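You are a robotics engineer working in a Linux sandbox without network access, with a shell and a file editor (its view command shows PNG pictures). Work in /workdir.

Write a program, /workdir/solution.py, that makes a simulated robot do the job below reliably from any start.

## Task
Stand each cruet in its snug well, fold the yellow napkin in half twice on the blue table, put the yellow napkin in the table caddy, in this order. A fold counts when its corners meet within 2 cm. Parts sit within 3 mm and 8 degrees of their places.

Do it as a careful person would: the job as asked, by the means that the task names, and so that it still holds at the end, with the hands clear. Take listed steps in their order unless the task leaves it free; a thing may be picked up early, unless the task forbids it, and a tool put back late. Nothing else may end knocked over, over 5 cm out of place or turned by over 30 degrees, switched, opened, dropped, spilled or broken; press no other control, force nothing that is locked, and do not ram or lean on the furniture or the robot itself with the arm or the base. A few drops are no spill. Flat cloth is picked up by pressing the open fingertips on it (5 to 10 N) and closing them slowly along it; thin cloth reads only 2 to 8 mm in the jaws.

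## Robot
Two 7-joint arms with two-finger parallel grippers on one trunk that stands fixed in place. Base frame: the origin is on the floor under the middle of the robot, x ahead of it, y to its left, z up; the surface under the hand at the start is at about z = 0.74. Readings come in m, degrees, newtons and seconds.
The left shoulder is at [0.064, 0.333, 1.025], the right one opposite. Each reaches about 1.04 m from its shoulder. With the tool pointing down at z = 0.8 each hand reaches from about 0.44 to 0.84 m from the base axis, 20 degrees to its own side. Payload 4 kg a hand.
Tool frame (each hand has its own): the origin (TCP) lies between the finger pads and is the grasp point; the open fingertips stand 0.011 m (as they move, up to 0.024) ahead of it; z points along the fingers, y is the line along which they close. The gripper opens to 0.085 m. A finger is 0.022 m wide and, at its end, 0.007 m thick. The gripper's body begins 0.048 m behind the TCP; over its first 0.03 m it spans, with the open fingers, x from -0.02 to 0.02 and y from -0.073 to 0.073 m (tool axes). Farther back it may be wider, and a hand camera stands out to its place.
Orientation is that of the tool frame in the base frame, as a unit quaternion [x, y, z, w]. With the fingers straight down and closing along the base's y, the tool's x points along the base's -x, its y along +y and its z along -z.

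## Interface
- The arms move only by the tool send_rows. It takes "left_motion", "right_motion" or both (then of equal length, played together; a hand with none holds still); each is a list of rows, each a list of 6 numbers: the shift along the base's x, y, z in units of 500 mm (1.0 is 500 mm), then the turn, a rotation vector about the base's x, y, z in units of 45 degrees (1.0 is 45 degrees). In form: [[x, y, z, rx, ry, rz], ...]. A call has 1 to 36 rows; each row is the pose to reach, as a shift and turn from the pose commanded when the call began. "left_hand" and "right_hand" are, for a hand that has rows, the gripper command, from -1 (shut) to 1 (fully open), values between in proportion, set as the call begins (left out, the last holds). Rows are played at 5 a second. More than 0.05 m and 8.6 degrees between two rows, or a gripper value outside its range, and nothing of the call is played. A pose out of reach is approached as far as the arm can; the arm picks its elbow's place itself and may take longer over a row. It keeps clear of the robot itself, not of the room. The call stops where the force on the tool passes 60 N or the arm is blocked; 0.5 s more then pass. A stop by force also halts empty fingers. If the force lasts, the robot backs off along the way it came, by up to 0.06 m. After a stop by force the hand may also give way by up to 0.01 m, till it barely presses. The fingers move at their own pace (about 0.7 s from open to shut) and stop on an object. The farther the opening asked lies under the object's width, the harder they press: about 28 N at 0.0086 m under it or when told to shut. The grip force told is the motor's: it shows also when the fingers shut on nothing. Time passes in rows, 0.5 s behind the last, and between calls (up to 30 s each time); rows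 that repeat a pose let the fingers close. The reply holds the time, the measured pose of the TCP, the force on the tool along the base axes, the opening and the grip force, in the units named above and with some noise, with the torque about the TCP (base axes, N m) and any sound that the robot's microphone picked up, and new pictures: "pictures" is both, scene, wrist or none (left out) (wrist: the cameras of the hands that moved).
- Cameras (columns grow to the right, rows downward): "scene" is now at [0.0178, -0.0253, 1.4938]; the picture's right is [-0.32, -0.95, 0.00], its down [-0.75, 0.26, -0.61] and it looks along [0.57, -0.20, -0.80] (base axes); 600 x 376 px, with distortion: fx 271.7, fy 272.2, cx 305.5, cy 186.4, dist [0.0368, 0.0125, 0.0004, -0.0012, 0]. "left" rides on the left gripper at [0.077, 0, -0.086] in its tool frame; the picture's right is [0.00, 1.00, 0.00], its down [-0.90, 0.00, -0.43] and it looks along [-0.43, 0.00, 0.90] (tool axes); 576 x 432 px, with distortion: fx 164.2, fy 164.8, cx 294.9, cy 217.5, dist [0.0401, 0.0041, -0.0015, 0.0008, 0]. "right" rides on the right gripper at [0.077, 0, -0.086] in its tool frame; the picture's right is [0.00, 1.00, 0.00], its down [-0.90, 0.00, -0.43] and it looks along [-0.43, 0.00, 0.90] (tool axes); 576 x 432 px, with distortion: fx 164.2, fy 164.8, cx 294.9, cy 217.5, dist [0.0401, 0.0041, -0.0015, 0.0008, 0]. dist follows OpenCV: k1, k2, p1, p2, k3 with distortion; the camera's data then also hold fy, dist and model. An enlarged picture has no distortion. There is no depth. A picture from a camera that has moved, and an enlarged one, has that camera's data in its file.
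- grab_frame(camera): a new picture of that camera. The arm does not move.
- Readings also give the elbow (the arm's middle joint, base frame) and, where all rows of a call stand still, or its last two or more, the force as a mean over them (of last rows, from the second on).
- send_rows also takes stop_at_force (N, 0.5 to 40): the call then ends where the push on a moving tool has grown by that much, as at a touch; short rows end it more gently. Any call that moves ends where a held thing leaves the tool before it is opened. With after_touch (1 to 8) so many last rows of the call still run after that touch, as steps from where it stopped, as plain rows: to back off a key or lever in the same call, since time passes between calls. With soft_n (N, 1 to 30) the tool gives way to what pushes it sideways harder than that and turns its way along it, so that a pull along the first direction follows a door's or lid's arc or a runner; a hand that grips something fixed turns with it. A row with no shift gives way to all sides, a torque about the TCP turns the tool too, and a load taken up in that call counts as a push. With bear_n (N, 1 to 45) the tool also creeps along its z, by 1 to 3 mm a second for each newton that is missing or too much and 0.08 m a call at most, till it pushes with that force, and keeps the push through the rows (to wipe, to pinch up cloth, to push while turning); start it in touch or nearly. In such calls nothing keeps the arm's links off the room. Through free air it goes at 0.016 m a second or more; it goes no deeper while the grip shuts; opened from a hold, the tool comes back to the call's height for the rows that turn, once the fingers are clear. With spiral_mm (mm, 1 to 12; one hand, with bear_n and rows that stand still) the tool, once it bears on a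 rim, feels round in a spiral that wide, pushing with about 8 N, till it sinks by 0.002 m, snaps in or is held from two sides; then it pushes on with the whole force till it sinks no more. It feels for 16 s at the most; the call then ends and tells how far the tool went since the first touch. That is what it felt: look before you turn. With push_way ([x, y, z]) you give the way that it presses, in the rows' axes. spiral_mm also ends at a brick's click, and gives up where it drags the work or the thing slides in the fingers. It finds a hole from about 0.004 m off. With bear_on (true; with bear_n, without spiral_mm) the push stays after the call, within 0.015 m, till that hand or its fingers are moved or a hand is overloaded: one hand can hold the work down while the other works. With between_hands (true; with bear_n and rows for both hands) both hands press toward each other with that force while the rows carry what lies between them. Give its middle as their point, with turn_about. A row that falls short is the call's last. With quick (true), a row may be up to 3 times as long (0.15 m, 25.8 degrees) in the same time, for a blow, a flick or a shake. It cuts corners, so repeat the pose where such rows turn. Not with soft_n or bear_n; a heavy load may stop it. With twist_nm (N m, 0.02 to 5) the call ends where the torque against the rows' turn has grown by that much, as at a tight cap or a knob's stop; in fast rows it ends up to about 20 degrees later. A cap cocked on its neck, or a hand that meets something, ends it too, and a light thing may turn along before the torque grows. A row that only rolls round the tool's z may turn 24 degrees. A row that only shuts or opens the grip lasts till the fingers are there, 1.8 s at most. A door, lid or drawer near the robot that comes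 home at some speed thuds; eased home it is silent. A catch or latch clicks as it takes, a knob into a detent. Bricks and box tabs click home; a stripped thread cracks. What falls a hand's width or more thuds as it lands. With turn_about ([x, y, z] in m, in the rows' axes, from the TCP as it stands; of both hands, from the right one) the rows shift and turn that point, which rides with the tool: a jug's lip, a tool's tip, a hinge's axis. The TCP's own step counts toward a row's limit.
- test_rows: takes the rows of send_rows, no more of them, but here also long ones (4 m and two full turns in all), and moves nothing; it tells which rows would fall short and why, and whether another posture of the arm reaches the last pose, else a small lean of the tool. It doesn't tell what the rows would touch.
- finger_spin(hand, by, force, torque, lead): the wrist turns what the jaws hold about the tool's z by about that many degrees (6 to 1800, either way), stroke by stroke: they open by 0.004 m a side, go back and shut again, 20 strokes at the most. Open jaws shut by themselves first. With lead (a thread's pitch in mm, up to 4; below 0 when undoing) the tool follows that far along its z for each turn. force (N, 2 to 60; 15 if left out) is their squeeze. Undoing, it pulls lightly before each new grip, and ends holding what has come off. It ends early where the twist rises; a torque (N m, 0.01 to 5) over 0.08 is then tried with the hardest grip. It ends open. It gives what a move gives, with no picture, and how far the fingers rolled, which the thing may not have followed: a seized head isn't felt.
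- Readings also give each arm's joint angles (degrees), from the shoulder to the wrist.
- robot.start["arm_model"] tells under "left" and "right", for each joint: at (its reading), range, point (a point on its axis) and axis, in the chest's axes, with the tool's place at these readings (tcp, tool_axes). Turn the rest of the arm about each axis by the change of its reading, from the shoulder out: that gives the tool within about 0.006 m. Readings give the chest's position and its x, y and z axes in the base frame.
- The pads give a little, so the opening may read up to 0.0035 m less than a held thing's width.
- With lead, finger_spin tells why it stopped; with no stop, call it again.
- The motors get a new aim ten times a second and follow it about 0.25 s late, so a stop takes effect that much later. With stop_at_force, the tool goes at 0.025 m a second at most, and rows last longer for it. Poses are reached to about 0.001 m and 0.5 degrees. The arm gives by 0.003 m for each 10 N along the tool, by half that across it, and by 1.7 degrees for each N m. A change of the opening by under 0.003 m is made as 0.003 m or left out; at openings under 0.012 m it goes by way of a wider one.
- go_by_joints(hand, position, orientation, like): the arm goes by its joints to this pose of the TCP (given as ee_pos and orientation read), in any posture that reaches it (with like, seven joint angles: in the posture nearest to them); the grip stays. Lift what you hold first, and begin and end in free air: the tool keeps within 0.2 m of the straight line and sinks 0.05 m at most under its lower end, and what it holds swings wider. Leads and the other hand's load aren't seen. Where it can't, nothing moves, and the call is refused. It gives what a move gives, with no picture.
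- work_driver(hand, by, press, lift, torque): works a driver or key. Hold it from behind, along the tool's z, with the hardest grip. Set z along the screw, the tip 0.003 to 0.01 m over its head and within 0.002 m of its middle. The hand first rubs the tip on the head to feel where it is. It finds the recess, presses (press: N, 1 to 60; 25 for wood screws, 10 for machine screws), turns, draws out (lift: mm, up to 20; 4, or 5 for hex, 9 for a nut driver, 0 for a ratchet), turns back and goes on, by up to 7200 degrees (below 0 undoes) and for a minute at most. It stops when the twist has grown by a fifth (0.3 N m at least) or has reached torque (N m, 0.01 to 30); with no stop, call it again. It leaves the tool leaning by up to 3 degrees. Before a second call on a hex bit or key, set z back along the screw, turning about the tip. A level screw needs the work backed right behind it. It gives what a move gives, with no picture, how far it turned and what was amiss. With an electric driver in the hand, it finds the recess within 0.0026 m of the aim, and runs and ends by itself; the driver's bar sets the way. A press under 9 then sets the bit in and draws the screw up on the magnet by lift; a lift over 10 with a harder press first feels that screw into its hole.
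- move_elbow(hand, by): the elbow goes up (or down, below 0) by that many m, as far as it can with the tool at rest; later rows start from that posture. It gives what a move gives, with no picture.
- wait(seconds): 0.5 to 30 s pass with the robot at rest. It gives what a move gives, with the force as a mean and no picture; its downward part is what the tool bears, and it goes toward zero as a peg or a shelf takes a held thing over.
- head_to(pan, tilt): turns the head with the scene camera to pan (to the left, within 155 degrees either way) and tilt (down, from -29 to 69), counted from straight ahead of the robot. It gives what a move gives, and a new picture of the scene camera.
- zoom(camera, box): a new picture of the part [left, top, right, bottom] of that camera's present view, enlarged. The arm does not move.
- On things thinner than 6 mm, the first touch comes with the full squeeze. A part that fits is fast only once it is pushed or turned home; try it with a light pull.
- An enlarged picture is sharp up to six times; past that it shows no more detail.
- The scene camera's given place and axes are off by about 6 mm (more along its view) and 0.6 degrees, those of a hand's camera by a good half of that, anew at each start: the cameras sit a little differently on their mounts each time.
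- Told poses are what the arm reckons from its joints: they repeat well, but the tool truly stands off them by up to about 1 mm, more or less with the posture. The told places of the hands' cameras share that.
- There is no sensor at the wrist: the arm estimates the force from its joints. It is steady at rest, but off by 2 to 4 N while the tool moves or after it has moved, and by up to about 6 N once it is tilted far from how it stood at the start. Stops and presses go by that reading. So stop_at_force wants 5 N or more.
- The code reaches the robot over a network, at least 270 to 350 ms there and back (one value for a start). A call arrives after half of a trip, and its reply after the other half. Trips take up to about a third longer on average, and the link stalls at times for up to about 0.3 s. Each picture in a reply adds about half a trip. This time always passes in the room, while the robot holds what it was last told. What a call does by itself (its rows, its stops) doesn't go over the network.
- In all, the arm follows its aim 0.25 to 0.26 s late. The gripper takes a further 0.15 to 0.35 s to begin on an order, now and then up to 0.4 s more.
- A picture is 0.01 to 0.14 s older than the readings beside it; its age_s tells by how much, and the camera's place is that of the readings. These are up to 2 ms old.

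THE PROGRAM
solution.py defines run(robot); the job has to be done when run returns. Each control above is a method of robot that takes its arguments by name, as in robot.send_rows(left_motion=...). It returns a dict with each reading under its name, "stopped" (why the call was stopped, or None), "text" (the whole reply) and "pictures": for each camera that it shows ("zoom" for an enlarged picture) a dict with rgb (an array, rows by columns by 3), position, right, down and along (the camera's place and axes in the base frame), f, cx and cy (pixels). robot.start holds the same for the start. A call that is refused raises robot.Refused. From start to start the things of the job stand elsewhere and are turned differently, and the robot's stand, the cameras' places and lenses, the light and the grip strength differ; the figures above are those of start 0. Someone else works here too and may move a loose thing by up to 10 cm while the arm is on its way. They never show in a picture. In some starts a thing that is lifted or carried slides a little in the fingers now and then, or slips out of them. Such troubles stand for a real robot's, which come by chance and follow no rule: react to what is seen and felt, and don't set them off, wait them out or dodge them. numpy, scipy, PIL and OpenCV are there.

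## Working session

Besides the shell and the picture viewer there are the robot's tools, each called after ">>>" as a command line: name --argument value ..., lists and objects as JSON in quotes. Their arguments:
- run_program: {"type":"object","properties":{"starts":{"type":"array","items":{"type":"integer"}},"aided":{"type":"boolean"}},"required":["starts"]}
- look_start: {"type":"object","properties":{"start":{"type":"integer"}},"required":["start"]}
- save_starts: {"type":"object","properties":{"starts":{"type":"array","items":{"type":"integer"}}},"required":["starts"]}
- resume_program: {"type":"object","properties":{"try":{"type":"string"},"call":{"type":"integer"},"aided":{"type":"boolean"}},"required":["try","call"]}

Start 0 reads:
time: 0.0
left_ee_pos: [0.3745, -0.0367, 1.0678]
left_orientation: [0.0, 1.0, 0.0, 0.0]
left_contact_force: [0.0, 0.0, 0.0]
left_moment: [0.0, 0.0, 0.0]
left_finger_gap: 0.0852
left_grip_force: 0.0
left_joint angles: [51.9, 23.8, 4.3, 72.1, -1.7, 84.2, 132.2]
left_elbow: [0.169, 0.1989, 1.4098]
right_ee_pos: [0.5368, -0.527, 0.9838]
right_orientation: [0.0, 1.0, -0.001, 0.0]
right_contact_force: [0.0, 0.0, 0.0]
right_moment: [0.0, 0.0, 0.0]
right_finger_gap: 0.0852
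right_grip_force: 0.1
right_joint angles: [-2.1, 33.3, 35.6, 77.3, -19.2, 75.4, -142.0]
right_elbow: [0.2942, -0.345, 1.3749]
chest position: [0.0001, -0.0, 1.0248]
chest axes: [[1.0, 0.0, 0.0], [0.0, 1.0, 0.0], [0.0, 0.0, 1.0]]
head pan, tilt: [-18.9, 52.7]
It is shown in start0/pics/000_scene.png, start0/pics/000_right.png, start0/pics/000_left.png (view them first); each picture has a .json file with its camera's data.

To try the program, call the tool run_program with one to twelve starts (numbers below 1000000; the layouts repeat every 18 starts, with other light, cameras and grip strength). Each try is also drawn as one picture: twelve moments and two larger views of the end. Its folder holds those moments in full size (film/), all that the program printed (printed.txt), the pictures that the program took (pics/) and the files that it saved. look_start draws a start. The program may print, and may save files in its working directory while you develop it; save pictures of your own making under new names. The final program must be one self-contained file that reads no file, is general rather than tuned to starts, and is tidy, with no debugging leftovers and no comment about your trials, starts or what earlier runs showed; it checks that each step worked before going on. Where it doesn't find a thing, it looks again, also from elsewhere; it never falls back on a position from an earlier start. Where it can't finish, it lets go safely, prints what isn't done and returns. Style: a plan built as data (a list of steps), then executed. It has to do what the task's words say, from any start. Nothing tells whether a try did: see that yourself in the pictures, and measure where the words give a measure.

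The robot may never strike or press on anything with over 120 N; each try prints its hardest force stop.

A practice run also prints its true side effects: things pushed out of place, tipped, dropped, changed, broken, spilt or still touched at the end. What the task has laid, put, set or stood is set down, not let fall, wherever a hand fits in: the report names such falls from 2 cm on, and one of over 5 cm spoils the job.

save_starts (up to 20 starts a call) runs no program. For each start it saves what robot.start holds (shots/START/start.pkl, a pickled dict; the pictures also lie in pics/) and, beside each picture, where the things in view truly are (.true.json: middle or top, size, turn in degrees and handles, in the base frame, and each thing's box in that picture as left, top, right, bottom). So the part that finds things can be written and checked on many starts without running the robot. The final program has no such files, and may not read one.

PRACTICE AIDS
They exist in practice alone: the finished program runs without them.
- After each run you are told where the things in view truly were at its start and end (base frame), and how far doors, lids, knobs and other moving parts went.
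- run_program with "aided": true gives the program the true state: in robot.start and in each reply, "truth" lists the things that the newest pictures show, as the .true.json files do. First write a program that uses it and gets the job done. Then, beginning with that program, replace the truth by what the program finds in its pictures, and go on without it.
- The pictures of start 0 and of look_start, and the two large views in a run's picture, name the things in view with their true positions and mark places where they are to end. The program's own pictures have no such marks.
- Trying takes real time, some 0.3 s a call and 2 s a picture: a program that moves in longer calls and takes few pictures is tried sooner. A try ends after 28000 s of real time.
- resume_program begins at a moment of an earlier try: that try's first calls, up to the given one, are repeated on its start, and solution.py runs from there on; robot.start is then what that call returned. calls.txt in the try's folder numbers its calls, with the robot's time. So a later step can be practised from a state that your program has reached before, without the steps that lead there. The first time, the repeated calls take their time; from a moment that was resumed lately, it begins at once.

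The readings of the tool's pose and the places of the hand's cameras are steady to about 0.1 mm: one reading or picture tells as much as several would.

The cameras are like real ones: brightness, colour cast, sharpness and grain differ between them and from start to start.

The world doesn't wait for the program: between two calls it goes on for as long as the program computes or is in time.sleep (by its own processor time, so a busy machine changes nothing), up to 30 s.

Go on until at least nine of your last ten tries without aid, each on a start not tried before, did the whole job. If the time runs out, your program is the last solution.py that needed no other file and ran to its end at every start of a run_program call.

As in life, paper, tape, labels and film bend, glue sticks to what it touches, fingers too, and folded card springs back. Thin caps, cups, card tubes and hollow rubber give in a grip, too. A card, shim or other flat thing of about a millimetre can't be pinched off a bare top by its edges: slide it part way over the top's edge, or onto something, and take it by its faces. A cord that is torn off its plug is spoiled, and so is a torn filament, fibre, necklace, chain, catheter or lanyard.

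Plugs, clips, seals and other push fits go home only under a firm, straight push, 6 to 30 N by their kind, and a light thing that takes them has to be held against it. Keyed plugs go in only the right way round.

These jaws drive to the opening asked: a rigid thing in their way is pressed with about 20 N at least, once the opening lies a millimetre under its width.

```bash
cd /workdir; ls -laR . | head -50; cat start0/pics/*.json; nproc; free -g; python3 -V; pip list 2>/dev/null | head -50
```

```text
.:
total 16
drwxr-xr-x  4 agent agent 4096 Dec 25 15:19 .
drwxr-xr-x 22 root  root  4096 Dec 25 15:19 ..
drwxr-xr-x  2 agent agent 4096 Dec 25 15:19 pics
drwxr-xr-x  3 agent agent 4096 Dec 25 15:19 start0

./pics:
total 8
drwxr-xr-x 2 agent agent 4096 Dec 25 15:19 .
drwxr-xr-x 4 agent agent 4096 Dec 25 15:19 ..

./start0:
total 12
drwxr-xr-x 3 agent agent 4096 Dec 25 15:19 .
drwxr-xr-x 4 agent agent 4096 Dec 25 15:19 ..
drwxr-xr-x 2 agent agent 4096 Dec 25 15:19 pics

./start0/pics:
total 1020
drwxr-xr-x 2 agent agent   4096 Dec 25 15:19 .
drwxr-xr-x 3 agent agent   4096 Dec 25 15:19 ..
-rw-r--r-- 1 agent agent    274 Jan  1  1970 000_left.json
-rw-r--r-- 1 agent agent 353759 Jan  1  1970 000_left.png
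-rw-r--r-- 1 agent agent    275 Jan  1  1970 000_right.json
-rw-r--r-- 1 agent agent 311294 Jan  1  1970 000_right.png
-rw-r--r-- 1 agent agent    277 Jan  1  1970 000_scene.json
-rw-r--r-- 1 agent agent 354814 Jan  1  1970 000_scene.png
{"position": [0.2973, -0.0365, 1.1543], "right": [-0.0006, 1.0, 0.0006], "down": [0.9027, 0.0002, 0.4303], "along": [0.4303, 0.0008, -0.9027], "f": 164.2, "cx": 294.9, "cy": 217.5, "fy": 164.8, "dist": [0.0401, 0.0041, -0.0015, 0.0008, 0], "model": "radial", "age_s": 0.024}{"position": [0.4602, -0.5279, 1.0698], "right": [-0.0008, 1.0, -0.0003], "down": [0.9024, 0.0009, 0.4308], "along": [0.4308, 0.0001, -0.9024], "f": 164.2, "cx": 294.9, "cy": 217.5, "fy": 164.8, "dist": [0.0401, 0.0041, -0.0015, 0.0008, 0], "model": "radial", "age_s": 0.045}{"position": [0.0178, -0.0253, 1.4938], "right": [-0.3242, -0.946, 0.0], "down": [-0.7524, 0.2578, -0.6062], "along": [0.5734, -0.1965, -0.7953], "f": 271.7, "cx": 305.5, "cy": 186.4, "fy": 272.2, "dist": [0.0368, 0.0125, 0.0004, -0.0012, 0], "model": "radial", "age_s": 0.046}2
               total        used        free      shared  buff/cache   available
Mem:               3           0           3           0           0           3
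Swap:              0           0           0
Python 3.13.15
```

View /workdir/start0/pics/000_scene.png

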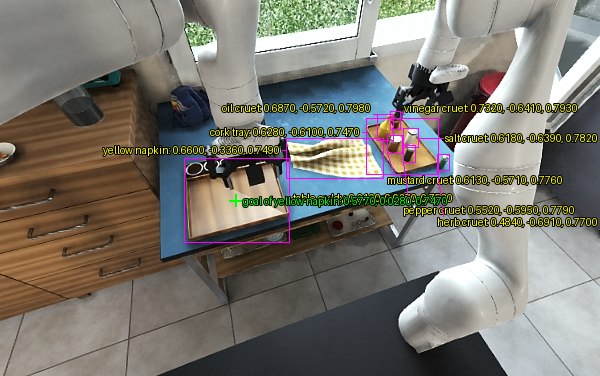

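View /workdir/start0/pics/000_right.png

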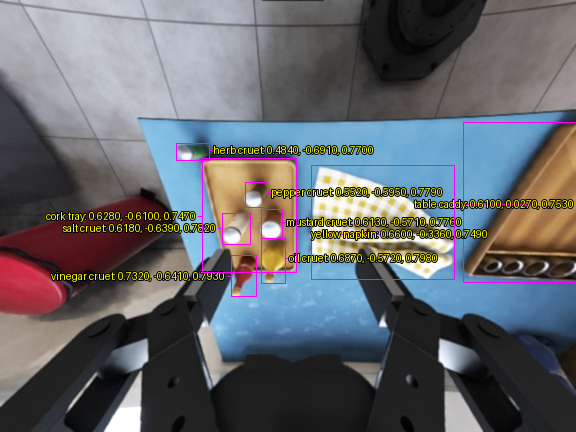

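View /workdir/start0/pics/000_left.png

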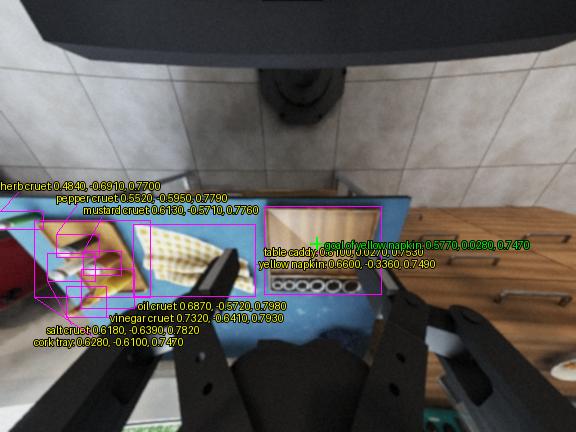

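>>> save_starts --starts '[0,1,2,3,4,5,6,7,8,9,10,11,12,13,14,15,16,17]'

```text
shots/0: start.pkl, pics/000_scene.true.json, pics/000_right.true.json, pics/000_left.true.json
shots/1: start.pkl, pics/000_scene.true.json, pics/000_right.true.json, pics/000_left.true.json
shots/2: start.pkl, pics/000_scene.true.json, pics/000_right.true.json, pics/000_left.true.json
shots/3: start.pkl, pics/000_scene.true.json, pics/000_right.true.json, pics/000_left.true.json
shots/4: start.pkl, pics/000_scene.true.json, pics/000_right.true.json, pics/000_left.true.json
shots/5: start.pkl, pics/000_scene.true.json, pics/000_right.true.json, pics/000_left.true.json
shots/6: start.pkl, pics/000_scene.true.json, pics/000_right.true.json, pics/000_left.true.json
shots/7: start.pkl, pics/000_scene.true.json, pics/000_right.true.json, pics/000_left.true.json
shots/8: start.pkl, pics/000_scene.true.json, pics/000_right.true.json, pics/000_left.true.json
shots/9: start.pkl, pics/000_scene.true.json, pics/000_right.true.json, pics/000_left.true.json
shots/10: start.pkl, pics/000_scene.true.json, pics/000_right.true.json, pics/000_left.true.json
shots/11: start.pkl, pics/000_scene.true.json, pics/000_right.true.json, pics/000_left.true.json
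shots/12: start.pkl, pics/000_scene.true.json, pics/000_right.true.json, pics/000_left.true.json
shots/13: start.pkl, pics/000_scene.true.json, pics/000_right.true.json, pics/000_left.true.json
shots/14: start.pkl, pics/000_scene.true.json, pics/000_right.true.json, pics/000_left.true.json
shots/15: start.pkl, pics/000_scene.true.json, pics/000_right.true.json, pics/000_left.true.json
shots/16: start.pkl, pics/000_scene.true.json, pics/000_right.true.json, pics/000_left.true.json
shots/17: start.pkl, pics/000_scene.true.json, pics/000_right.true.json, pics/000_left.true.json
```

>>> look_start --start 1

```text
time: 0.0
left_ee_pos: [0.3759, 0.0197, 1.0003]
left_orientation: [0.0, 1.0, 0.0, 0.0]
left_contact_force: [0.0, 0.0, 0.0]
left_moment: [0.0, 0.0, 0.0]
left_finger_gap: 0.0851
left_grip_force: 0.0
left_joint angles: [41.1, 20.7, -4.6, 89.6, 1.7, 69.7, 134.0]
left_elbow: [0.176, 0.2358, 1.418]
right_ee_pos: [0.5287, -0.5239, 1.0133]
right_orientation: [0.0, 1.0, -0.001, 0.002]
right_contact_force: [0.0, 0.0, 0.0]
right_moment: [0.0, 0.0, 0.0]
right_finger_gap: 0.0851
right_grip_force: 0.0
right_joint angles: [1.1, 31.7, 41.0, 75.9, -20.5, 79.6, -140.8]
right_elbow: [0.2849, -0.333, 1.3811]
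chest position: [-0.0002, -0.0, 1.0247]
chest axes: [[1.0, 0.0, 0.0], [0.0, 1.0, 0.0], [0.0, 0.0, 1.0]]
head pan, tilt: [-22.2, 52.7]
pictures: runs/002_start1/pics/000_scene.png, runs/002_start1/pics/000_right.png, runs/002_start1/pics/000_left.png
```

```bash
cd /workdir; ls -R shots/0 runs; cat shots/0/pics/000_scene.true.json; echo; python3 -c "
import pickle
s=pickle.load(open('shots/0/start.pkl','rb'))
for k,v in s.items():
    if k=='pictures':
        for c,p in v.items(): print(c,{a:(b.shape if a=='rgb' else b) for a,b in p.items()})
    else: print(k,':',v)
"; python3 -c "import cv2,scipy,numpy,PIL;print(cv2.__version__,scipy.__version__,numpy.__version__,PIL.__version__)"; python3 -c "import matplotlib"; python3 -c "import mujoco"
```

```text
runs:
002_start1

runs/002_start1:
pics

runs/002_start1/pics:
000_left.json
000_left.png
000_right.json
000_right.png
000_scene.json
000_scene.png

shots/0:
pics
start.pkl

shots/0/pics:
000_left.json
000_left.png
000_left.true.json
000_right.json
000_right.png
000_right.true.json
000_scene.json
000_scene.png
000_scene.true.json
{"time_s": 0.0, "things": [{"name": "table caddy", "centre": [0.61, 0.027, 0.753], "size": [0.3, 0.3, 0.027], "yaw": -91.0, "tilt": 0, "foot_top_z": [0.74, 0.767], "box": [184, 158, 289, 242]}, {"name": "oil cruet", "centre": [0.687, -0.572, 0.798], "size": [0.046, 0.046, 0.105], "yaw": 10.0, "tilt": 0, "foot_top_z": [0.746, 0.851], "box": [377, 114, 393, 140]}, {"name": "vinegar cruet", "centre": [0.732, -0.641, 0.793], "size": [0.041, 0.041, 0.095], "yaw": -144.0, "tilt": 0, "foot_top_z": [0.746, 0.841], "box": [390, 111, 400, 129]}, {"name": "mustard cruet", "centre": [0.613, -0.571, 0.776], "size": [0.036, 0.036, 0.06], "yaw": 31.0, "tilt": 0, "foot_top_z": [0.746, 0.806], "box": [387, 135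, 402, 153]}, {"name": "salt cruet", "centre": [0.618, -0.639, 0.782], "size": [0.031, 0.031, 0.072], "yaw": -41.0, "tilt": 0, "foot_top_z": [0.746, 0.818], "box": [403, 128, 418, 147]}, {"name": "pepper cruet", "centre": [0.552, -0.595, 0.779], "size": [0.026, 0.026, 0.066], "yaw": -15.0, "tilt": 0, "foot_top_z": [0.746, 0.812], "box": [403, 145, 415, 162]}, {"name": "herb cruet", "centre": [0.484, -0.691, 0.77], "size": [0.021, 0.021, 0.06], "yaw": -21.0, "tilt": 0, "foot_top_z": [0.74, 0.8], "box": [437, 154, 449, 170]}, {"name": "yellow napkin", "centre": [0.66, -0.336, 0.749], "corners": [[0.712, -0.489, 0.741], [0.79, -0.19, 0.741], [0.648, -0.19, 0.741], [0.512, -0.48, 0.741]], "top_z": 0.781, "own_corners": [[0.79, -0.19, 0.741], [0.648, -0.19, 0.741], [0.512, -0.48, 0.741], [0.683, -0.476, 0.741]], "lies_open": 0.48, "box": [286, 138, 383, 178]}, {"name": "blue table", "top": [0.813, -0.26, 0.74], "size": [1.03, 0.73], "yaw": -90.0}, {"name": "table caddy", "top": [0.577, 0.028, 0.747], "size": [0.286, 0.22], "yaw": -91.0}, {"name": "cork tray", "centre": [0.628, -0.61, 0.747], "size": [0.17, 0.26, 0.014], "yaw": -90.0, "tilt": 0, "foot_top_z": [0.74, 0.754], "box": [366, 118, 438, 174]}]}
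stopped : None
text : time: 0.0
left_ee_pos: [0.3745, -0.0367, 1.0678]
left_orientation: [0.0, 1.0, 0.0, 0.0]
left_contact_force: [0.0, 0.0, 0.0]
left_moment: [0.0, 0.0, 0.0]
left_finger_gap: 0.0852
left_grip_force: 0.0
left_joint angles: [51.9, 23.8, 4.3, 72.1, -1.7, 84.2, 132.2]
left_elbow: [0.169, 0.1989, 1.4098]
right_ee_pos: [0.5368, -0.527, 0.9838]
right_orientation: [0.0, 1.0, -0.001, 0.0]
right_contact_force: [0.0, 0.0, 0.0]
right_moment: [0.0, 0.0, 0.0]
right_finger_gap: 0.0852
right_grip_force: 0.1
right_joint angles: [-2.1, 33.3, 35.6, 77.3, -19.2, 75.4, -142.0]
right_elbow: [0.2942, -0.345, 1.3749]
chest position: [0.0001, -0.0, 1.0248]
chest axes: [[1.0, 0.0, 0.0], [0.0, 1.0, 0.0], [0.0, 0.0, 1.0]]
head pan, tilt: [-18.9, 52.7]
time : 0.0
left_ee_pos : [0.3745, -0.0367, 1.0678]
left_orientation : [0.0, 1.0, 0.0, 0.0]
left_contact_force : [0.0, 0.0, 0.0]
left_moment : [0.0, 0.0, 0.0]
left_finger_gap : 0.0852
left_grip_force : 0.0
left_joint angles : [51.9, 23.8, 4.3, 72.1, -1.7, 84.2, 132.2]
left_elbow : [0.169, 0.1989, 1.4098]
right_ee_pos : [0.5368, -0.527, 0.9838]
right_orientation : [0.0, 1.0, -0.001, 0.0]
right_contact_force : [0.0, 0.0, 0.0]
right_moment : [0.0, 0.0, 0.0]
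right_finger_gap : 0.0852
right_grip_force : 0.1
right_joint angles : [-2.1, 33.3, 35.6, 77.3, -19.2, 75.4, -142.0]
right_elbow : [0.2942, -0.345, 1.3749]
chest position : [0.0001, -0.0, 1.0248]
chest axes : [[1.0, 0.0, 0.0], [0.0, 1.0, 0.0], [0.0, 0.0, 1.0]]
head pan, tilt : [-18.9, 52.7]
scene {'position': array([ 0.0178, -0.0253,  1.4938]), 'right': array([-0.3242, -0.946 ,  0.    ]), 'down': array([-0.7524,  0.2578, -0.6062]), 'along': array([ 0.5734, -0.1965, -0.7953]), 'f': 271.7, 'cx': 305.5, 'cy': 186.4, 'fy': 272.2, 'dist': array([ 0.0368,  0.0125,  0.0004, -0.0012,  0.    ]), 'model': 'radial', 'age_s': 0.046, 'rgb': (376, 600, 3)}
right {'position': array([ 0.4602, -0.5279,  1.0698]), 'right': array([-8.e-04,  1.e+00, -3.e-04]), 'down': array([9.024e-01, 9.000e-04, 4.308e-01]), 'along': array([ 4.308e-01,  1.000e-04, -9.024e-01]), 'f': 164.2, 'cx': 294.9, 'cy': 217.5, 'fy': 164.8, 'dist': array([ 0.0401,  0.0041, -0.0015,  0.0008,  0.    ]), 'model': 'radial', 'age_s': 0.045, 'rgb': (432, 576, 3)}
left {'position': array([ 0.2973, -0.0365,  1.1543]), 'right': array([-6.e-04,  1.e+00,  6.e-04]), 'down': array([9.027e-01, 2.000e-04, 4.303e-01]), 'along': array([ 4.303e-01,  8.000e-04, -9.027e-01]), 'f': 164.2, 'cx': 294.9, 'cy': 217.5, 'fy': 164.8, 'dist': array([ 0.0401,  0.0041, -0.0015,  0.0008,  0.    ]), 'model': 'radial', 'age_s': 0.024, 'rgb': (432, 576, 3)}
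arm_model : {'left': {'at': [51.88, 23.8, 4.26, 72.12, -1.73, 84.15, 132.2], 'range': [[-175.0, 175.0], [-126.0, 126.0], [-175.0, 175.0], [2.0, 145.0], [-175.0, 175.0], [-117.0, 117.0], [-175.0, 175.0]], 'point': [[0.06, 0.33, -0.1284], [0.0642, 0.3333, 0.0], [0.1217, 0.2705, 0.1925], [0.1693, 0.1994, 0.3848], [0.3039, 0.0415, 0.3633], [0.3745, -0.0367, 0.3525], [0.3744, -0.0368, 0.185]], 'axis': [[0.0, 0.0, -1.0], [0.7867, 0.6173, 0.0], [0.2491, -0.3175, 0.9149], [0.7426, 0.6691, 0.03], [0.6682, -0.737, -0.1021], [0.7408, 0.6717, -0.0001], [-0.0002, 0.0001, -1.0]], 'slides': [False, False, False, False, False, False, False], 'tcp': [0.3743, -0.0367, 0.043], 'tool_axes': [[-1.0, 0.0, 0.0002], [0.0, 1.0, 0.0001], [-0.0002, 0.0001, -1.0]]}, 'right': {'at': [-2.05, 33.28, 35.57, 77.32, -19.23, 75.36, -142.03], 'range': [[-175.0, 175.0], [-126.0, 126.0], [-175.0, 175.0], [2.0, 145.0], [-175.0, 175.0], [-117.0, 117.0], [-175.0, 175.0]], 'point': [[0.06, -0.33, -0.1284], [0.0598, -0.3354, 0.0], [0.175, -0.3459, 0.1759], [0.2936, -0.345, 0.3497], [0.4559, -0.464, 0.2952], [0.5368, -0.5269, 0.2685], [0.537, -0.5269, 0.101]], 'axis': [[0.0, 0.0, 1.0], [0.0359, 0.9994, 0.0], [-0.5484, 0.0197, -0.836], [0.5152, 0.7954, -0.3192], [-0.763, 0.5953, 0.252], [0.615, 0.7885, -0.0006], [-0.0002, 0.0009, 1.0]], 'slides': [False, False, False, False, False, False, False], 'tcp': [0.537, -0.527, -0.041], 'tool_axes': [[-1.0, -0.0002, -0.0002], [-0.0002, 1.0, -0.0009], [0.0002, -0.0009, -1.0]]}}
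4.12.0 1.16.1 2.3.5 12.3.0Traceback (most recent call last):
  File "<string>", line 1, in <module>
    import matplotlib
ModuleNotFoundError: No module named 'matplotlib'
```

View /workdir/runs/002_start1/pics/000_scene.png

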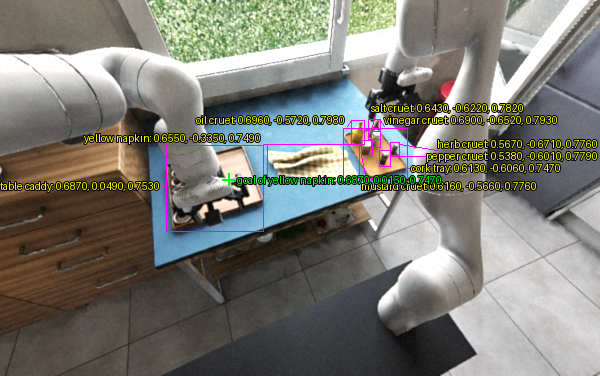

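```bash
cd /workdir; python3 -c "
import json,pickle
for s in range(18):
    st=pickle.load(open(f'shots/{s}/start.pkl','rb'))
    print('==',s,st['left_ee_pos'],st['right_ee_pos'],st['head pan, tilt'],st['chest position'])
    seen={}
    for c in ['scene','left','right']:
        try: t=json.load(open(f'shots/{s}/pics/000_{c}.true.json'))
        except Exception as e: print(e); continue
        for th in t['things']:
            seen[(th['name'],'top' in th)]=th
    for k,th in seen.items():
        th.pop('box',None); th.pop('tilt',None)
        print('  ',' '.join(str(v) for v in th.values()))
"
```

```text
== 0 [0.3745, -0.0367, 1.0678] [0.5368, -0.527, 0.9838] [-18.9, 52.7] [0.0001, -0.0, 1.0248]
   table caddy [0.61, 0.027, 0.753] [0.3, 0.3, 0.027] -91.0 [0.74, 0.767]
   oil cruet [0.687, -0.572, 0.798] [0.046, 0.046, 0.105] 10.0 [0.746, 0.851]
   vinegar cruet [0.732, -0.641, 0.793] [0.041, 0.041, 0.095] -144.0 [0.746, 0.841]
   mustard cruet [0.613, -0.571, 0.776] [0.036, 0.036, 0.06] 31.0 [0.746, 0.806]
   salt cruet [0.618, -0.639, 0.782] [0.031, 0.031, 0.072] -41.0 [0.746, 0.818]
   pepper cruet [0.552, -0.595, 0.779] [0.026, 0.026, 0.066] -15.0 [0.746, 0.812]
   herb cruet [0.484, -0.691, 0.77] [0.021, 0.021, 0.06] -21.0 [0.74, 0.8]
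   yellow napkin [0.66, -0.336, 0.749] [[0.712, -0.489, 0.741], [0.79, -0.19, 0.741], [0.648, -0.19, 0.741], [0.512, -0.48, 0.741]] 0.781 [[0.79, -0.19, 0.741], [0.648, -0.19, 0.741], [0.512, -0.48, 0.741], [0.683, -0.476, 0.741]] 0.48
   blue table [0.813, -0.26, 0.74] [1.03, 0.73] -90.0
   table caddy [0.577, 0.028, 0.747] [0.286, 0.22] -91.0
   cork tray [0.628, -0.61, 0.747] [0.17, 0.26, 0.014] -90.0 [0.74, 0.754]
== 1 [0.3759, 0.0197, 1.0003] [0.5287, -0.5239, 1.0133] [-22.2, 52.7] [-0.0002, -0.0, 1.0247]
   table caddy [0.687, 0.049, 0.753] [0.3, 0.3, 0.027] 0.0 [0.74, 0.767]
   oil cruet [0.696, -0.572, 0.798] [0.046, 0.046, 0.105] -94.0 [0.746, 0.851]
   vinegar cruet [0.69, -0.652, 0.793] [0.041, 0.041, 0.095] -94.0 [0.746, 0.841]
   mustard cruet [0.616, -0.566, 0.776] [0.036, 0.036, 0.06] -94.0 [0.746, 0.806]
   salt cruet [0.643, -0.622, 0.782] [0.031, 0.031, 0.072] -2.0 [0.746, 0.818]
   pepper cruet [0.538, -0.601, 0.779] [0.026, 0.026, 0.066] -118.0 [0.746, 0.812]
   herb cruet [0.567, -0.671, 0.776] [0.021, 0.021, 0.06] 74.0 [0.746, 0.806]
   yellow napkin [0.655, -0.335, 0.749] [[0.709, -0.485, 0.741], [0.786, -0.189, 0.741], [0.643, -0.189, 0.741], [0.507, -0.478, 0.741]] 0.781 [[0.786, -0.189, 0.741], [0.643, -0.189, 0.741], [0.507, -0.478, 0.741], [0.68, -0.474, 0.741]] 0.47
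   blue table [0.813, -0.26, 0.74] [1.03, 0.73] -90.0
   table caddy [0.687, 0.015, 0.747] [0.286, 0.22] 0.0
   cork tray [0.613, -0.606, 0.747] [0.17, 0.26, 0.014] -94.0 [0.74, 0.754]
== 2 [0.4542, -0.0736, 1.0481] [0.4167, -0.5598, 1.0883] [-25.9, 53.5] [0.0001, -0.0001, 1.0249]
   table caddy [0.612, -0.044, 0.753] [0.3, 0.3, 0.027] -88.0 [0.74, 0.767]
   oil cruet [0.665, -0.692, 0.798] [0.046, 0.046, 0.105] -123.0 [0.746, 0.851]
   vinegar cruet [0.677, -0.759, 0.793] [0.041, 0.041, 0.095] -2.0 [0.746, 0.841]
   mustard cruet [0.578, -0.67, 0.776] [0.036, 0.036, 0.06] -90.0 [0.746, 0.806]
   salt cruet [0.429, -0.674, 0.776] [0.031, 0.031, 0.072] -113.0 [0.74, 0.812]
   pepper cruet [0.487, -0.761, 0.779] [0.026, 0.026, 0.066] -2.0 [0.746, 0.812]
   herb cruet [0.598, -0.734, 0.776] [0.021, 0.021, 0.06] -51.0 [0.746, 0.806]
   yellow napkin [0.559, -0.448, 0.749] [[0.45, -0.62, 0.741], [0.648, -0.578, 0.741], [0.651, -0.274, 0.741], [0.508, -0.31, 0.741]] 0.781 [[0.651, -0.274, 0.741], [0.508, -0.31, 0.741], [0.45, -0.62, 0.741], [0.617, -0.576, 0.741]] 0.47
   blue table [0.763, -0.36, 0.74] [1.03, 0.73] -90.0
   table caddy [0.579, -0.046, 0.747] [0.286, 0.22] -88.0
   cork tray [0.578, -0.71, 0.747] [0.17, 0.26, 0.014] -90.0 [0.74, 0.754]
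== 3 [0.3738, -0.0447, 1.0182] [0.4344, -0.5329, 1.0891] [-25.3, 54.0] [-0.0001, 0.0001, 1.0248]
   table caddy [0.658, -0.036, 0.753] [0.3, 0.3, 0.027] 12.0 [0.74, 0.767]
   oil cruet [0.679, -0.676, 0.798] [0.046, 0.046, 0.105] -97.0 [0.746, 0.851]
   vinegar cruet [0.659, -0.766, 0.793] [0.041, 0.041, 0.095] -76.0 [0.746, 0.841]
   mustard cruet [0.6, -0.666, 0.776] [0.036, 0.036, 0.06] -97.0 [0.746, 0.806]
   salt cruet [0.505, -0.65, 0.782] [0.031, 0.031, 0.072] -77.0 [0.746, 0.818]
   pepper cruet [0.628, -0.609, 0.773] [0.026, 0.026, 0.066] 49.0 [0.74, 0.806]
   herb cruet [0.511, -0.736, 0.776] [0.021, 0.021, 0.06] -97.0 [0.746, 0.806]
   yellow napkin [0.602, -0.414, 0.749] [[0.68, -0.553, 0.741], [0.707, -0.247, 0.741], [0.564, -0.273, 0.741], [0.477, -0.578, 0.741]] 0.78 [[0.707, -0.247, 0.741], [0.564, -0.273, 0.741], [0.477, -0.578, 0.741], [0.649, -0.547, 0.741]] 0.47
   blue table [0.763, -0.36, 0.74] [1.03, 0.73] -90.0
   table caddy [0.665, -0.068, 0.747] [0.286, 0.22] 12.0
   cork tray [0.595, -0.706, 0.747] [0.17, 0.26, 0.014] -97.0 [0.74, 0.754]
== 4 [0.3758, 0.0233, 1.0368] [0.4794, -0.4444, 1.0639] [-22.2, 51.9] [0.0, -0.0, 1.0247]
   table caddy [0.666, 0.079, 0.753] [0.3, 0.3, 0.027] -94.0 [0.74, 0.767]
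   oil cruet [0.708, -0.57, 0.798] [0.046, 0.046, 0.105] -90.0 [0.746, 0.851]
   vinegar cruet [0.616, -0.654, 0.793] [0.041, 0.041, 0.095] -71.0 [0.746, 0.841]
   mustard cruet [0.601, -0.578, 0.776] [0.036, 0.036, 0.06] 17.0 [0.746, 0.806]
   salt cruet [0.775, -0.702, 0.776] [0.031, 0.031, 0.072] -100.0 [0.74, 0.812]
   pepper cruet [0.7, -0.647, 0.779] [0.026, 0.026, 0.066] -110.0 [0.746, 0.812]
   herb cruet [0.506, -0.512, 0.77] [0.021, 0.021, 0.06] 63.0 [0.74, 0.8]
   yellow napkin [0.591, -0.334, 0.749] [[0.662, -0.475, 0.741], [0.703, -0.172, 0.741], [0.56, -0.191, 0.741], [0.459, -0.492, 0.741]] 0.781 [[0.703, -0.172, 0.741], [0.56, -0.191, 0.741], [0.459, -0.492, 0.741], [0.631, -0.468, 0.741]] 0.47
   blue table [0.813, -0.26, 0.74] [1.03, 0.73] -90.0
   table caddy [0.633, 0.081, 0.747] [0.286, 0.22] -94.0
   cork tray [0.628, -0.61, 0.747] [0.17, 0.26, 0.014] -90.0 [0.74, 0.754]
== 5 [0.3753, -0.0253, 1.044] [0.4119, -0.5272, 1.0596] [-34.0, 58.9] [0.0001, 0.0002, 1.0247]
   table caddy [0.631, -0.041, 0.753] [0.3, 0.3, 0.027] -88.0 [0.74, 0.767]
   oil cruet [0.674, -0.697, 0.798] [0.046, 0.046, 0.105] 51.0 [0.746, 0.851]
   vinegar cruet [0.662, -0.781, 0.793] [0.041, 0.041, 0.095] 142.0 [0.746, 0.841]
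   mustard cruet [0.603, -0.684, 0.776] [0.036, 0.036, 0.06] -93.0 [0.746, 0.806]
   salt cruet [0.581, -0.783, 0.782] [0.031, 0.031, 0.072] -155.0 [0.746, 0.818]
   pepper cruet [0.553, -0.702, 0.779] [0.026, 0.026, 0.066] 148.0 [0.746, 0.812]
   herb cruet [0.485, -0.76, 0.776] [0.021, 0.021, 0.06] -151.0 [0.746, 0.806]
   yellow napkin [0.559, -0.442, 0.749] [[0.623, -0.587, 0.741], [0.68, -0.286, 0.741], [0.531, -0.298, 0.741], [0.422, -0.596, 0.741]] 0.78 [[0.68, -0.286, 0.741], [0.531, -0.298, 0.741], [0.422, -0.596, 0.741], [0.593, -0.578, 0.741]] 0.48
   blue table [0.763, -0.36, 0.74] [1.03, 0.73] -90.0
   table caddy [0.597, -0.042, 0.747] [0.286, 0.22] -88.0
   cork tray [0.601, -0.724, 0.747] [0.17, 0.26, 0.014] -93.0 [0.74, 0.754]
== 6 [0.5429, 0.0073, 1.0746] [0.2551, -0.7638, 0.9987] [-20.6, 52.2] [0.0001, 0.0, 1.0248]
   table caddy [0.659, 0.04, 0.753] [0.3, 0.3, 0.027] -177.0 [0.74, 0.767]
   oil cruet [0.708, -0.57, 0.798] [0.046, 0.046, 0.105] -90.0 [0.746, 0.851]
   vinegar cruet [0.681, -0.665, 0.793] [0.041, 0.041, 0.095] 90.0 [0.746, 0.841]
   mustard cruet [0.521, -0.594, 0.776] [0.036, 0.036, 0.06] 151.0 [0.746, 0.806]
   salt cruet [0.64, -0.588, 0.782] [0.031, 0.031, 0.072] 1.0 [0.746, 0.818]
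   pepper cruet [0.576, -0.597, 0.779] [0.026, 0.026, 0.066] -14.0 [0.746, 0.812]
   herb cruet [0.614, -0.671, 0.776] [0.021, 0.021, 0.06] -133.0 [0.746, 0.806]
   yellow napkin [0.652, -0.314, 0.749] [[0.73, -0.453, 0.741], [0.757, -0.147, 0.741], [0.614, -0.173, 0.741], [0.527, -0.478, 0.741]] 0.78 [[0.757, -0.147, 0.741], [0.614, -0.173, 0.741], [0.527, -0.478, 0.741], [0.699, -0.447, 0.741]] 0.47
   blue table [0.813, -0.26, 0.74] [1.03, 0.73] -90.0
   table caddy [0.657, 0.074, 0.747] [0.286, 0.22] -177.0
== 7 [0.3763, -0.0054, 1.0585] [0.5042, -0.4497, 1.0722] [-21.9, 52.7] [0.0001, -0.0002, 1.0249]
   table caddy [0.701, 0.062, 0.753] [0.3, 0.3, 0.027] 9.0 [0.74, 0.767]
   oil cruet [0.535, -0.587, 0.798] [0.046, 0.046, 0.105] -52.0 [0.746, 0.851]
   vinegar cruet [0.732, -0.665, 0.793] [0.041, 0.041, 0.095] -170.0 [0.746, 0.841]
   mustard cruet [0.628, -0.57, 0.776] [0.036, 0.036, 0.06] -90.0 [0.746, 0.806]
   salt cruet [0.659, -0.635, 0.782] [0.031, 0.031, 0.072] -91.0 [0.746, 0.818]
   pepper cruet [0.611, -0.626, 0.779] [0.026, 0.026, 0.066] -79.0 [0.746, 0.812]
   herb cruet [0.493, -0.709, 0.77] [0.021, 0.021, 0.06] -156.0 [0.74, 0.8]
   yellow napkin [0.609, -0.348, 0.749] [[0.674, -0.493, 0.741], [0.731, -0.193, 0.741], [0.584, -0.205, 0.741], [0.474, -0.503, 0.741]] 0.78 [[0.731, -0.193, 0.741], [0.584, -0.205, 0.741], [0.474, -0.503, 0.741], [0.644, -0.484, 0.741]] 0.47
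   blue table [0.813, -0.26, 0.74] [1.03, 0.73] -90.0
   table caddy [0.706, 0.028, 0.747] [0.286, 0.22] 9.0
   cork tray [0.628, -0.61, 0.747] [0.17, 0.26, 0.014] -90.0 [0.74, 0.754]
== 8 [0.3758, 0.0171, 1.0159] [0.4894, -0.5711, 1.0398] [-18.4, 51.2] [0.0, 0.0001, 1.025]
   table caddy [0.663, 0.056, 0.753] [0.3, 0.3, 0.027] -89.0 [0.74, 0.767]
   oil cruet [0.712, -0.573, 0.798] [0.046, 0.046, 0.105] -18.0 [0.746, 0.851]
   vinegar cruet [0.655, -0.641, 0.793] [0.041, 0.041, 0.095] -103.0 [0.746, 0.841]
   mustard cruet [0.616, -0.579, 0.776] [0.036, 0.036, 0.06] 133.0 [0.746, 0.806]
   salt cruet [0.51, -0.562, 0.782] [0.031, 0.031, 0.072] -61.0 [0.746, 0.818]
   pepper cruet [0.521, -0.606, 0.779] [0.026, 0.026, 0.066] -160.0 [0.746, 0.812]
   herb cruet [0.562, -0.647, 0.776] [0.021, 0.021, 0.06] -74.0 [0.746, 0.806]
   yellow napkin [0.64, -0.369, 0.753] [[0.578, -0.544, 0.761], [0.73, -0.485, 0.755], [0.714, -0.186, 0.741], [0.578, -0.238, 0.741]] 0.78 [[0.714, -0.186, 0.741], [0.578, -0.238, 0.741], [0.584, -0.543, 0.747], [0.73, -0.485, 0.755]] 0.43
   blue table [0.813, -0.26, 0.74] [1.03, 0.73] -90.0
   table caddy [0.629, 0.055, 0.747] [0.286, 0.22] -89.0
   cork tray [0.628, -0.587, 0.747] [0.17, 0.26, 0.014] -74.0 [0.74, 0.754]
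== 9 [0.3753, -0.0279, 1.0589] [0.2114, -0.6449, 1.0654] [-16.7, 50.3] [-0.0002, 0.0001, 1.0246]
   table caddy [0.667, 0.086, 0.753] [0.3, 0.3, 0.027] -92.0 [0.74, 0.767]
   oil cruet [0.649, -0.57, 0.798] [0.046, 0.046, 0.105] -36.0 [0.746, 0.851]
   vinegar cruet [0.736, -0.65, 0.793] [0.041, 0.041, 0.095] -171.0 [0.746, 0.841]
   mustard cruet [0.55, -0.606, 0.776] [0.036, 0.036, 0.06] 7.0 [0.746, 0.806]
   salt cruet [0.531, -0.554, 0.782] [0.031, 0.031, 0.072] -77.0 [0.746, 0.818]
   pepper cruet [0.485, -0.603, 0.773] [0.026, 0.026, 0.066] -163.0 [0.74, 0.806]
   herb cruet [0.647, -0.65, 0.776] [0.021, 0.021, 0.06] 21.0 [0.746, 0.806]
   yellow napkin [0.704, -0.313, 0.75] [[0.752, -0.465, 0.741], [0.841, -0.173, 0.741], [0.701, -0.168, 0.741], [0.552, -0.451, 0.741]] 0.781 [[0.841, -0.173, 0.741], [0.701, -0.168, 0.741], [0.552, -0.451, 0.741], [0.723, -0.453, 0.741]] 0.46
   blue table [0.813, -0.26, 0.74] [1.03, 0.73] -90.0
   table caddy [0.634, 0.087, 0.747] [0.286, 0.22] -92.0
== 10 [0.3743, -0.0383, 1.0028] [0.4976, -0.571, 1.0155] [-25.3, 51.9] [0.0, -0.0, 1.0248]
   table caddy [0.622, -0.005, 0.753] [0.3, 0.3, 0.027] -94.0 [0.74, 0.767]
   oil cruet [0.727, -0.587, 0.798] [0.046, 0.046, 0.105] 83.0 [0.746, 0.851]
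   vinegar cruet [0.711, -0.664, 0.793] [0.041, 0.041, 0.095] -89.0 [0.746, 0.841]
   mustard cruet [0.645, -0.617, 0.776] [0.036, 0.036, 0.06] 98.0 [0.746, 0.806]
   salt cruet [0.644, -0.681, 0.782] [0.031, 0.031, 0.072] -34.0 [0.746, 0.818]
   pepper cruet [0.55, -0.586, 0.779] [0.026, 0.026, 0.066] -89.0 [0.746, 0.812]
   herb cruet [0.489, -0.598, 0.77] [0.021, 0.021, 0.06] -150.0 [0.74, 0.8]
   yellow napkin [0.616, -0.415, 0.751] [[0.563, -0.582, 0.781], [0.712, -0.549, 0.758], [0.705, -0.239, 0.742], [0.566, -0.279, 0.741]] 0.782 [[0.705, -0.239, 0.742], [0.566, -0.279, 0.741], [0.564, -0.583, 0.75], [0.684, -0.545, 0.748]] 0.44
   blue table [0.813, -0.31, 0.74] [1.03, 0.73] -90.0
   table caddy [0.588, -0.003, 0.747] [0.286, 0.22] -94.0
   cork tray [0.631, -0.625, 0.747] [0.17, 0.26, 0.014] -89.0 [0.74, 0.754]
== 11 [0.3728, -0.0517, 1.0886] [0.3814, -0.544, 1.0656] [-26.1, 53.5] [-0.0001, 0.0, 1.0248]
   table caddy [0.618, -0.042, 0.753] [0.3, 0.3, 0.027] -177.0 [0.74, 0.767]
   oil cruet [0.68, -0.695, 0.798] [0.046, 0.046, 0.105] -93.0 [0.746, 0.851]
   vinegar cruet [0.658, -0.792, 0.793] [0.041, 0.041, 0.095] -32.0 [0.746, 0.841]
   mustard cruet [0.575, -0.707, 0.776] [0.036, 0.036, 0.06] 85.0 [0.746, 0.806]
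   salt cruet [0.574, -0.759, 0.782] [0.031, 0.031, 0.072] 64.0 [0.746, 0.818]
   pepper cruet [0.499, -0.668, 0.779] [0.026, 0.026, 0.066] -146.0 [0.746, 0.812]
   herb cruet [0.481, -0.79, 0.776] [0.021, 0.021, 0.06] 4.0 [0.746, 0.806]
   yellow napkin [0.602, -0.414, 0.749] [[0.68, -0.553, 0.741], [0.707, -0.247, 0.741], [0.564, -0.273, 0.741], [0.477, -0.578, 0.741]] 0.78 [[0.707, -0.247, 0.741], [0.564, -0.273, 0.741], [0.477, -0.578, 0.741], [0.649, -0.547, 0.741]] 0.47
   blue table [0.763, -0.36, 0.74] [1.03, 0.73] -90.0
   table caddy [0.617, -0.009, 0.747] [0.286, 0.22] -177.0
   cork tray [0.598, -0.73, 0.747] [0.17, 0.26, 0.014] -93.0 [0.74, 0.754]
== 12 [0.3758, -0.0144, 1.0102] [0.4218, -0.5852, 0.9899] [-24.6, 51.2] [0.0001, -0.0001, 1.0248]
   table caddy [0.613, -0.018, 0.753] [0.3, 0.3, 0.027] -91.0 [0.74, 0.767]
   oil cruet [0.714, -0.583, 0.798] [0.046, 0.046, 0.105] -84.0 [0.746, 0.851]
   vinegar cruet [0.723, -0.663, 0.793] [0.041, 0.041, 0.095] -84.0 [0.746, 0.841]
   mustard cruet [0.557, -0.594, 0.776] [0.036, 0.036, 0.06] 136.0 [0.746, 0.806]
   salt cruet [0.664, -0.678, 0.782] [0.031, 0.031, 0.072] 102.0 [0.746, 0.818]
   pepper cruet [0.485, -0.643, 0.773] [0.026, 0.026, 0.066] 59.0 [0.74, 0.806]
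   herb cruet [0.597, -0.686, 0.776] [0.021, 0.021, 0.06] 21.0 [0.746, 0.806]
   yellow napkin [0.652, -0.364, 0.749] [[0.731, -0.503, 0.741], [0.757, -0.197, 0.741], [0.615, -0.223, 0.741], [0.527, -0.528, 0.741]] 0.78 [[0.757, -0.197, 0.741], [0.615, -0.223, 0.741], [0.527, -0.528, 0.741], [0.7, -0.497, 0.741]] 0.47
   blue table [0.813, -0.31, 0.74] [1.03, 0.73] -90.0
   table caddy [0.579, -0.017, 0.747] [0.286, 0.22] -91.0
   cork tray [0.639, -0.632, 0.747] [0.17, 0.26, 0.014] -84.0 [0.74, 0.754]
== 13 [0.3768, -0.0058, 0.9832] [0.5166, -0.4829, 1.0572] [-22.6, 46.4] [-0.0002, 0.0001, 1.0248]
   table caddy [0.68, 0.06, 0.753] [0.3, 0.3, 0.027] -176.0 [0.74, 0.767]
   oil cruet [0.71, -0.559, 0.798] [0.046, 0.046, 0.105] 120.0 [0.746, 0.851]
   vinegar cruet [0.723, -0.652, 0.793] [0.041, 0.041, 0.095] -74.0 [0.746, 0.841]
   mustard cruet [0.645, -0.597, 0.776] [0.036, 0.036, 0.06] 153.0 [0.746, 0.806]
   salt cruet [0.618, -0.677, 0.782] [0.031, 0.031, 0.072] 63.0 [0.746, 0.818]
   pepper cruet [0.539, -0.689, 0.779] [0.026, 0.026, 0.066] -7.0 [0.746, 0.812]
   herb cruet [0.536, -0.56, 0.77] [0.021, 0.021, 0.06] -141.0 [0.74, 0.8]
   yellow napkin [0.666, -0.368, 0.749] [[0.741, -0.51, 0.741], [0.773, -0.203, 0.741], [0.632, -0.226, 0.741], [0.539, -0.53, 0.741]] 0.781 [[0.773, -0.203, 0.741], [0.632, -0.226, 0.741], [0.539, -0.53, 0.741], [0.71, -0.503, 0.741]] 0.47
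   blue table [0.813, -0.26, 0.74] [1.03, 0.73] -90.0
   table caddy [0.677, 0.094, 0.747] [0.286, 0.22] -176.0
   cork tray [0.635, -0.635, 0.747] [0.17, 0.26, 0.014] -74.0 [0.74, 0.754]
== 14 [0.376, -0.0047, 1.0315] [0.4617, -0.5132, 1.0886] [-28.9, 52.6] [0.0001, -0.0002, 1.0246]
   table caddy [0.674, 0.017, 0.753] [0.3, 0.3, 0.027] -99.0 [0.74, 0.767]
   oil cruet [0.716, -0.596, 0.798] [0.046, 0.046, 0.105] -82.0 [0.746, 0.851]
   vinegar cruet [0.727, -0.675, 0.793] [0.041, 0.041, 0.095] -82.0 [0.746, 0.841]
   mustard cruet [0.637, -0.607, 0.776] [0.036, 0.036, 0.06] -82.0 [0.746, 0.806]
   salt cruet [0.668, -0.69, 0.782] [0.031, 0.031, 0.072] -122.0 [0.746, 0.818]
   pepper cruet [0.529, -0.606, 0.779] [0.026, 0.026, 0.066] -109.0 [0.746, 0.812]
   herb cruet [0.608, -0.692, 0.776] [0.021, 0.021, 0.06] -157.0 [0.746, 0.806]
   yellow napkin [0.649, -0.391, 0.749] [[0.731, -0.526, 0.741], [0.748, -0.221, 0.741], [0.6, -0.252, 0.741], [0.534, -0.561, 0.741]] 0.78 [[0.748, -0.221, 0.741], [0.6, -0.252, 0.741], [0.534, -0.561, 0.741], [0.7, -0.521, 0.741]] 0.47
   blue table [0.813, -0.31, 0.74] [1.03, 0.73] -90.0
   table caddy [0.641, 0.022, 0.747] [0.286, 0.22] -99.0
   cork tray [0.642, -0.647, 0.747] [0.17, 0.26, 0.014] -82.0 [0.74, 0.754]
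== 15 [0.4586, 0.0348, 0.9828] [0.489, -0.5719, 1.008] [-20.8, 51.7] [0.0001, -0.0001, 1.0248]
   table caddy [0.616, 0.08, 0.753] [0.3, 0.3, 0.027] 82.0 [0.74, 0.767]
   oil cruet [0.708, -0.57, 0.798] [0.046, 0.046, 0.105] -90.0 [0.746, 0.851]
   vinegar cruet [0.723, -0.654, 0.793] [0.041, 0.041, 0.095] -103.0 [0.746, 0.841]
   mustard cruet [0.628, -0.57, 0.776] [0.036, 0.036, 0.06] -90.0 [0.746, 0.806]
   salt cruet [0.628, -0.65, 0.782] [0.031, 0.031, 0.072] -90.0 [0.746, 0.818]
   pepper cruet [0.582, -0.668, 0.779] [0.026, 0.026, 0.066] -164.0 [0.746, 0.812]
   herb cruet [0.729, -0.512, 0.77] [0.021, 0.021, 0.06] -23.0 [0.74, 0.8]
   yellow napkin [0.652, -0.314, 0.749] [[0.731, -0.453, 0.741], [0.757, -0.147, 0.741], [0.615, -0.173, 0.741], [0.527, -0.478, 0.741]] 0.78 [[0.757, -0.147, 0.741], [0.615, -0.173, 0.741], [0.527, -0.478, 0.741], [0.7, -0.447, 0.741]] 0.47
   blue table [0.813, -0.26, 0.74] [1.03, 0.73] -90.0
   table caddy [0.649, 0.075, 0.747] [0.286, 0.22] 82.0
   cork tray [0.628, -0.61, 0.747] [0.17, 0.26, 0.014] -90.0 [0.74, 0.754]
== 16 [0.3743, -0.037, 0.9821] [0.4746, -0.4647, 1.083] [-18.6, 50.7] [0.0001, 0.0, 1.0248]
   table caddy [0.675, 0.058, 0.753] [0.3, 0.3, 0.027] -94.0 [0.74, 0.767]
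   oil cruet [0.682, -0.556, 0.798] [0.046, 0.046, 0.105] 163.0 [0.746, 0.851]
   vinegar cruet [0.507, -0.625, 0.793] [0.041, 0.041, 0.095] -167.0 [0.746, 0.841]
   mustard cruet [0.629, -0.635, 0.776] [0.036, 0.036, 0.06] 45.0 [0.746, 0.806]
   salt cruet [0.711, -0.656, 0.782] [0.031, 0.031, 0.072] -11.0 [0.746, 0.818]
   pepper cruet [0.553, -0.599, 0.779] [0.026, 0.026, 0.066] -161.0 [0.746, 0.812]
   herb cruet [0.586, -0.686, 0.776] [0.021, 0.021, 0.06] 111.0 [0.746, 0.806]
   yellow napkin [0.643, -0.352, 0.749] [[0.711, -0.497, 0.741], [0.76, -0.193, 0.741], [0.619, -0.207, 0.741], [0.507, -0.505, 0.741]] 0.78 [[0.76, -0.193, 0.741], [0.619, -0.207, 0.741], [0.507, -0.505, 0.741], [0.681, -0.489, 0.741]] 0.48
   blue table [0.813, -0.26, 0.74] [1.03, 0.73] -90.0
   table caddy [0.642, 0.061, 0.747] [0.286, 0.22] -94.0
   cork tray [0.624, -0.639, 0.747] [0.17, 0.26, 0.014] -68.0 [0.74, 0.754]
== 17 [0.3759, -0.0222, 0.995] [0.4512, -0.6025, 1.0631] [-23.9, 53.4] [0.0001, 0.0001, 1.0248]
   table caddy [0.618, -0.039, 0.753] [0.3, 0.3, 0.027] -88.0 [0.74, 0.767]
   oil cruet [0.644, -0.659, 0.798] [0.046, 0.046, 0.105] 138.0 [0.746, 0.851]
   vinegar cruet [0.633, -0.754, 0.793] [0.041, 0.041, 0.095] -94.0 [0.746, 0.841]
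   mustard cruet [0.559, -0.649, 0.776] [0.036, 0.036, 0.06] 108.0 [0.746, 0.806]
   salt cruet [0.561, -0.745, 0.782] [0.031, 0.031, 0.072] -131.0 [0.746, 0.818]
   pepper cruet [0.508, -0.721, 0.779] [0.026, 0.026, 0.066] -143.0 [0.746, 0.812]
   herb cruet [0.453, -0.772, 0.776] [0.021, 0.021, 0.06] -128.0 [0.746, 0.806]
   yellow napkin [0.604, -0.452, 0.749] [[0.54, -0.614, 0.741], [0.702, -0.575, 0.741], [0.685, -0.272, 0.742], [0.538, -0.323, 0.741]] 0.78 [[0.685, -0.272, 0.742], [0.538, -0.323, 0.741], [0.554, -0.621, 0.741], [0.671, -0.573, 0.741]] 0.46
   blue table [0.763, -0.36, 0.74] [1.03, 0.73] -90.0
   table caddy [0.585, -0.04, 0.747] [0.286, 0.22] -88.0
   cork tray [0.556, -0.709, 0.747] [0.17, 0.26, 0.014] -94.0 [0.74, 0.754]
```

```bash
cd /workdir; mkdir -p my; python3 -c "
import pickle,cv2,numpy as np
for c in ['scene','right','left']:
  for k in range(2):
    ims=[pickle.load(open(f'shots/{s}/start.pkl','rb'))['pictures'][c]['rgb'] for s in range(9*k,9*k+9)]
    m=np.vstack([np.hstack(ims[3*i:3*i+3]) for i in range(3)])
    cv2.imwrite(f'my/m_{c}{k}.png',m[...,::-1])
"
```

```text
(no output)
```

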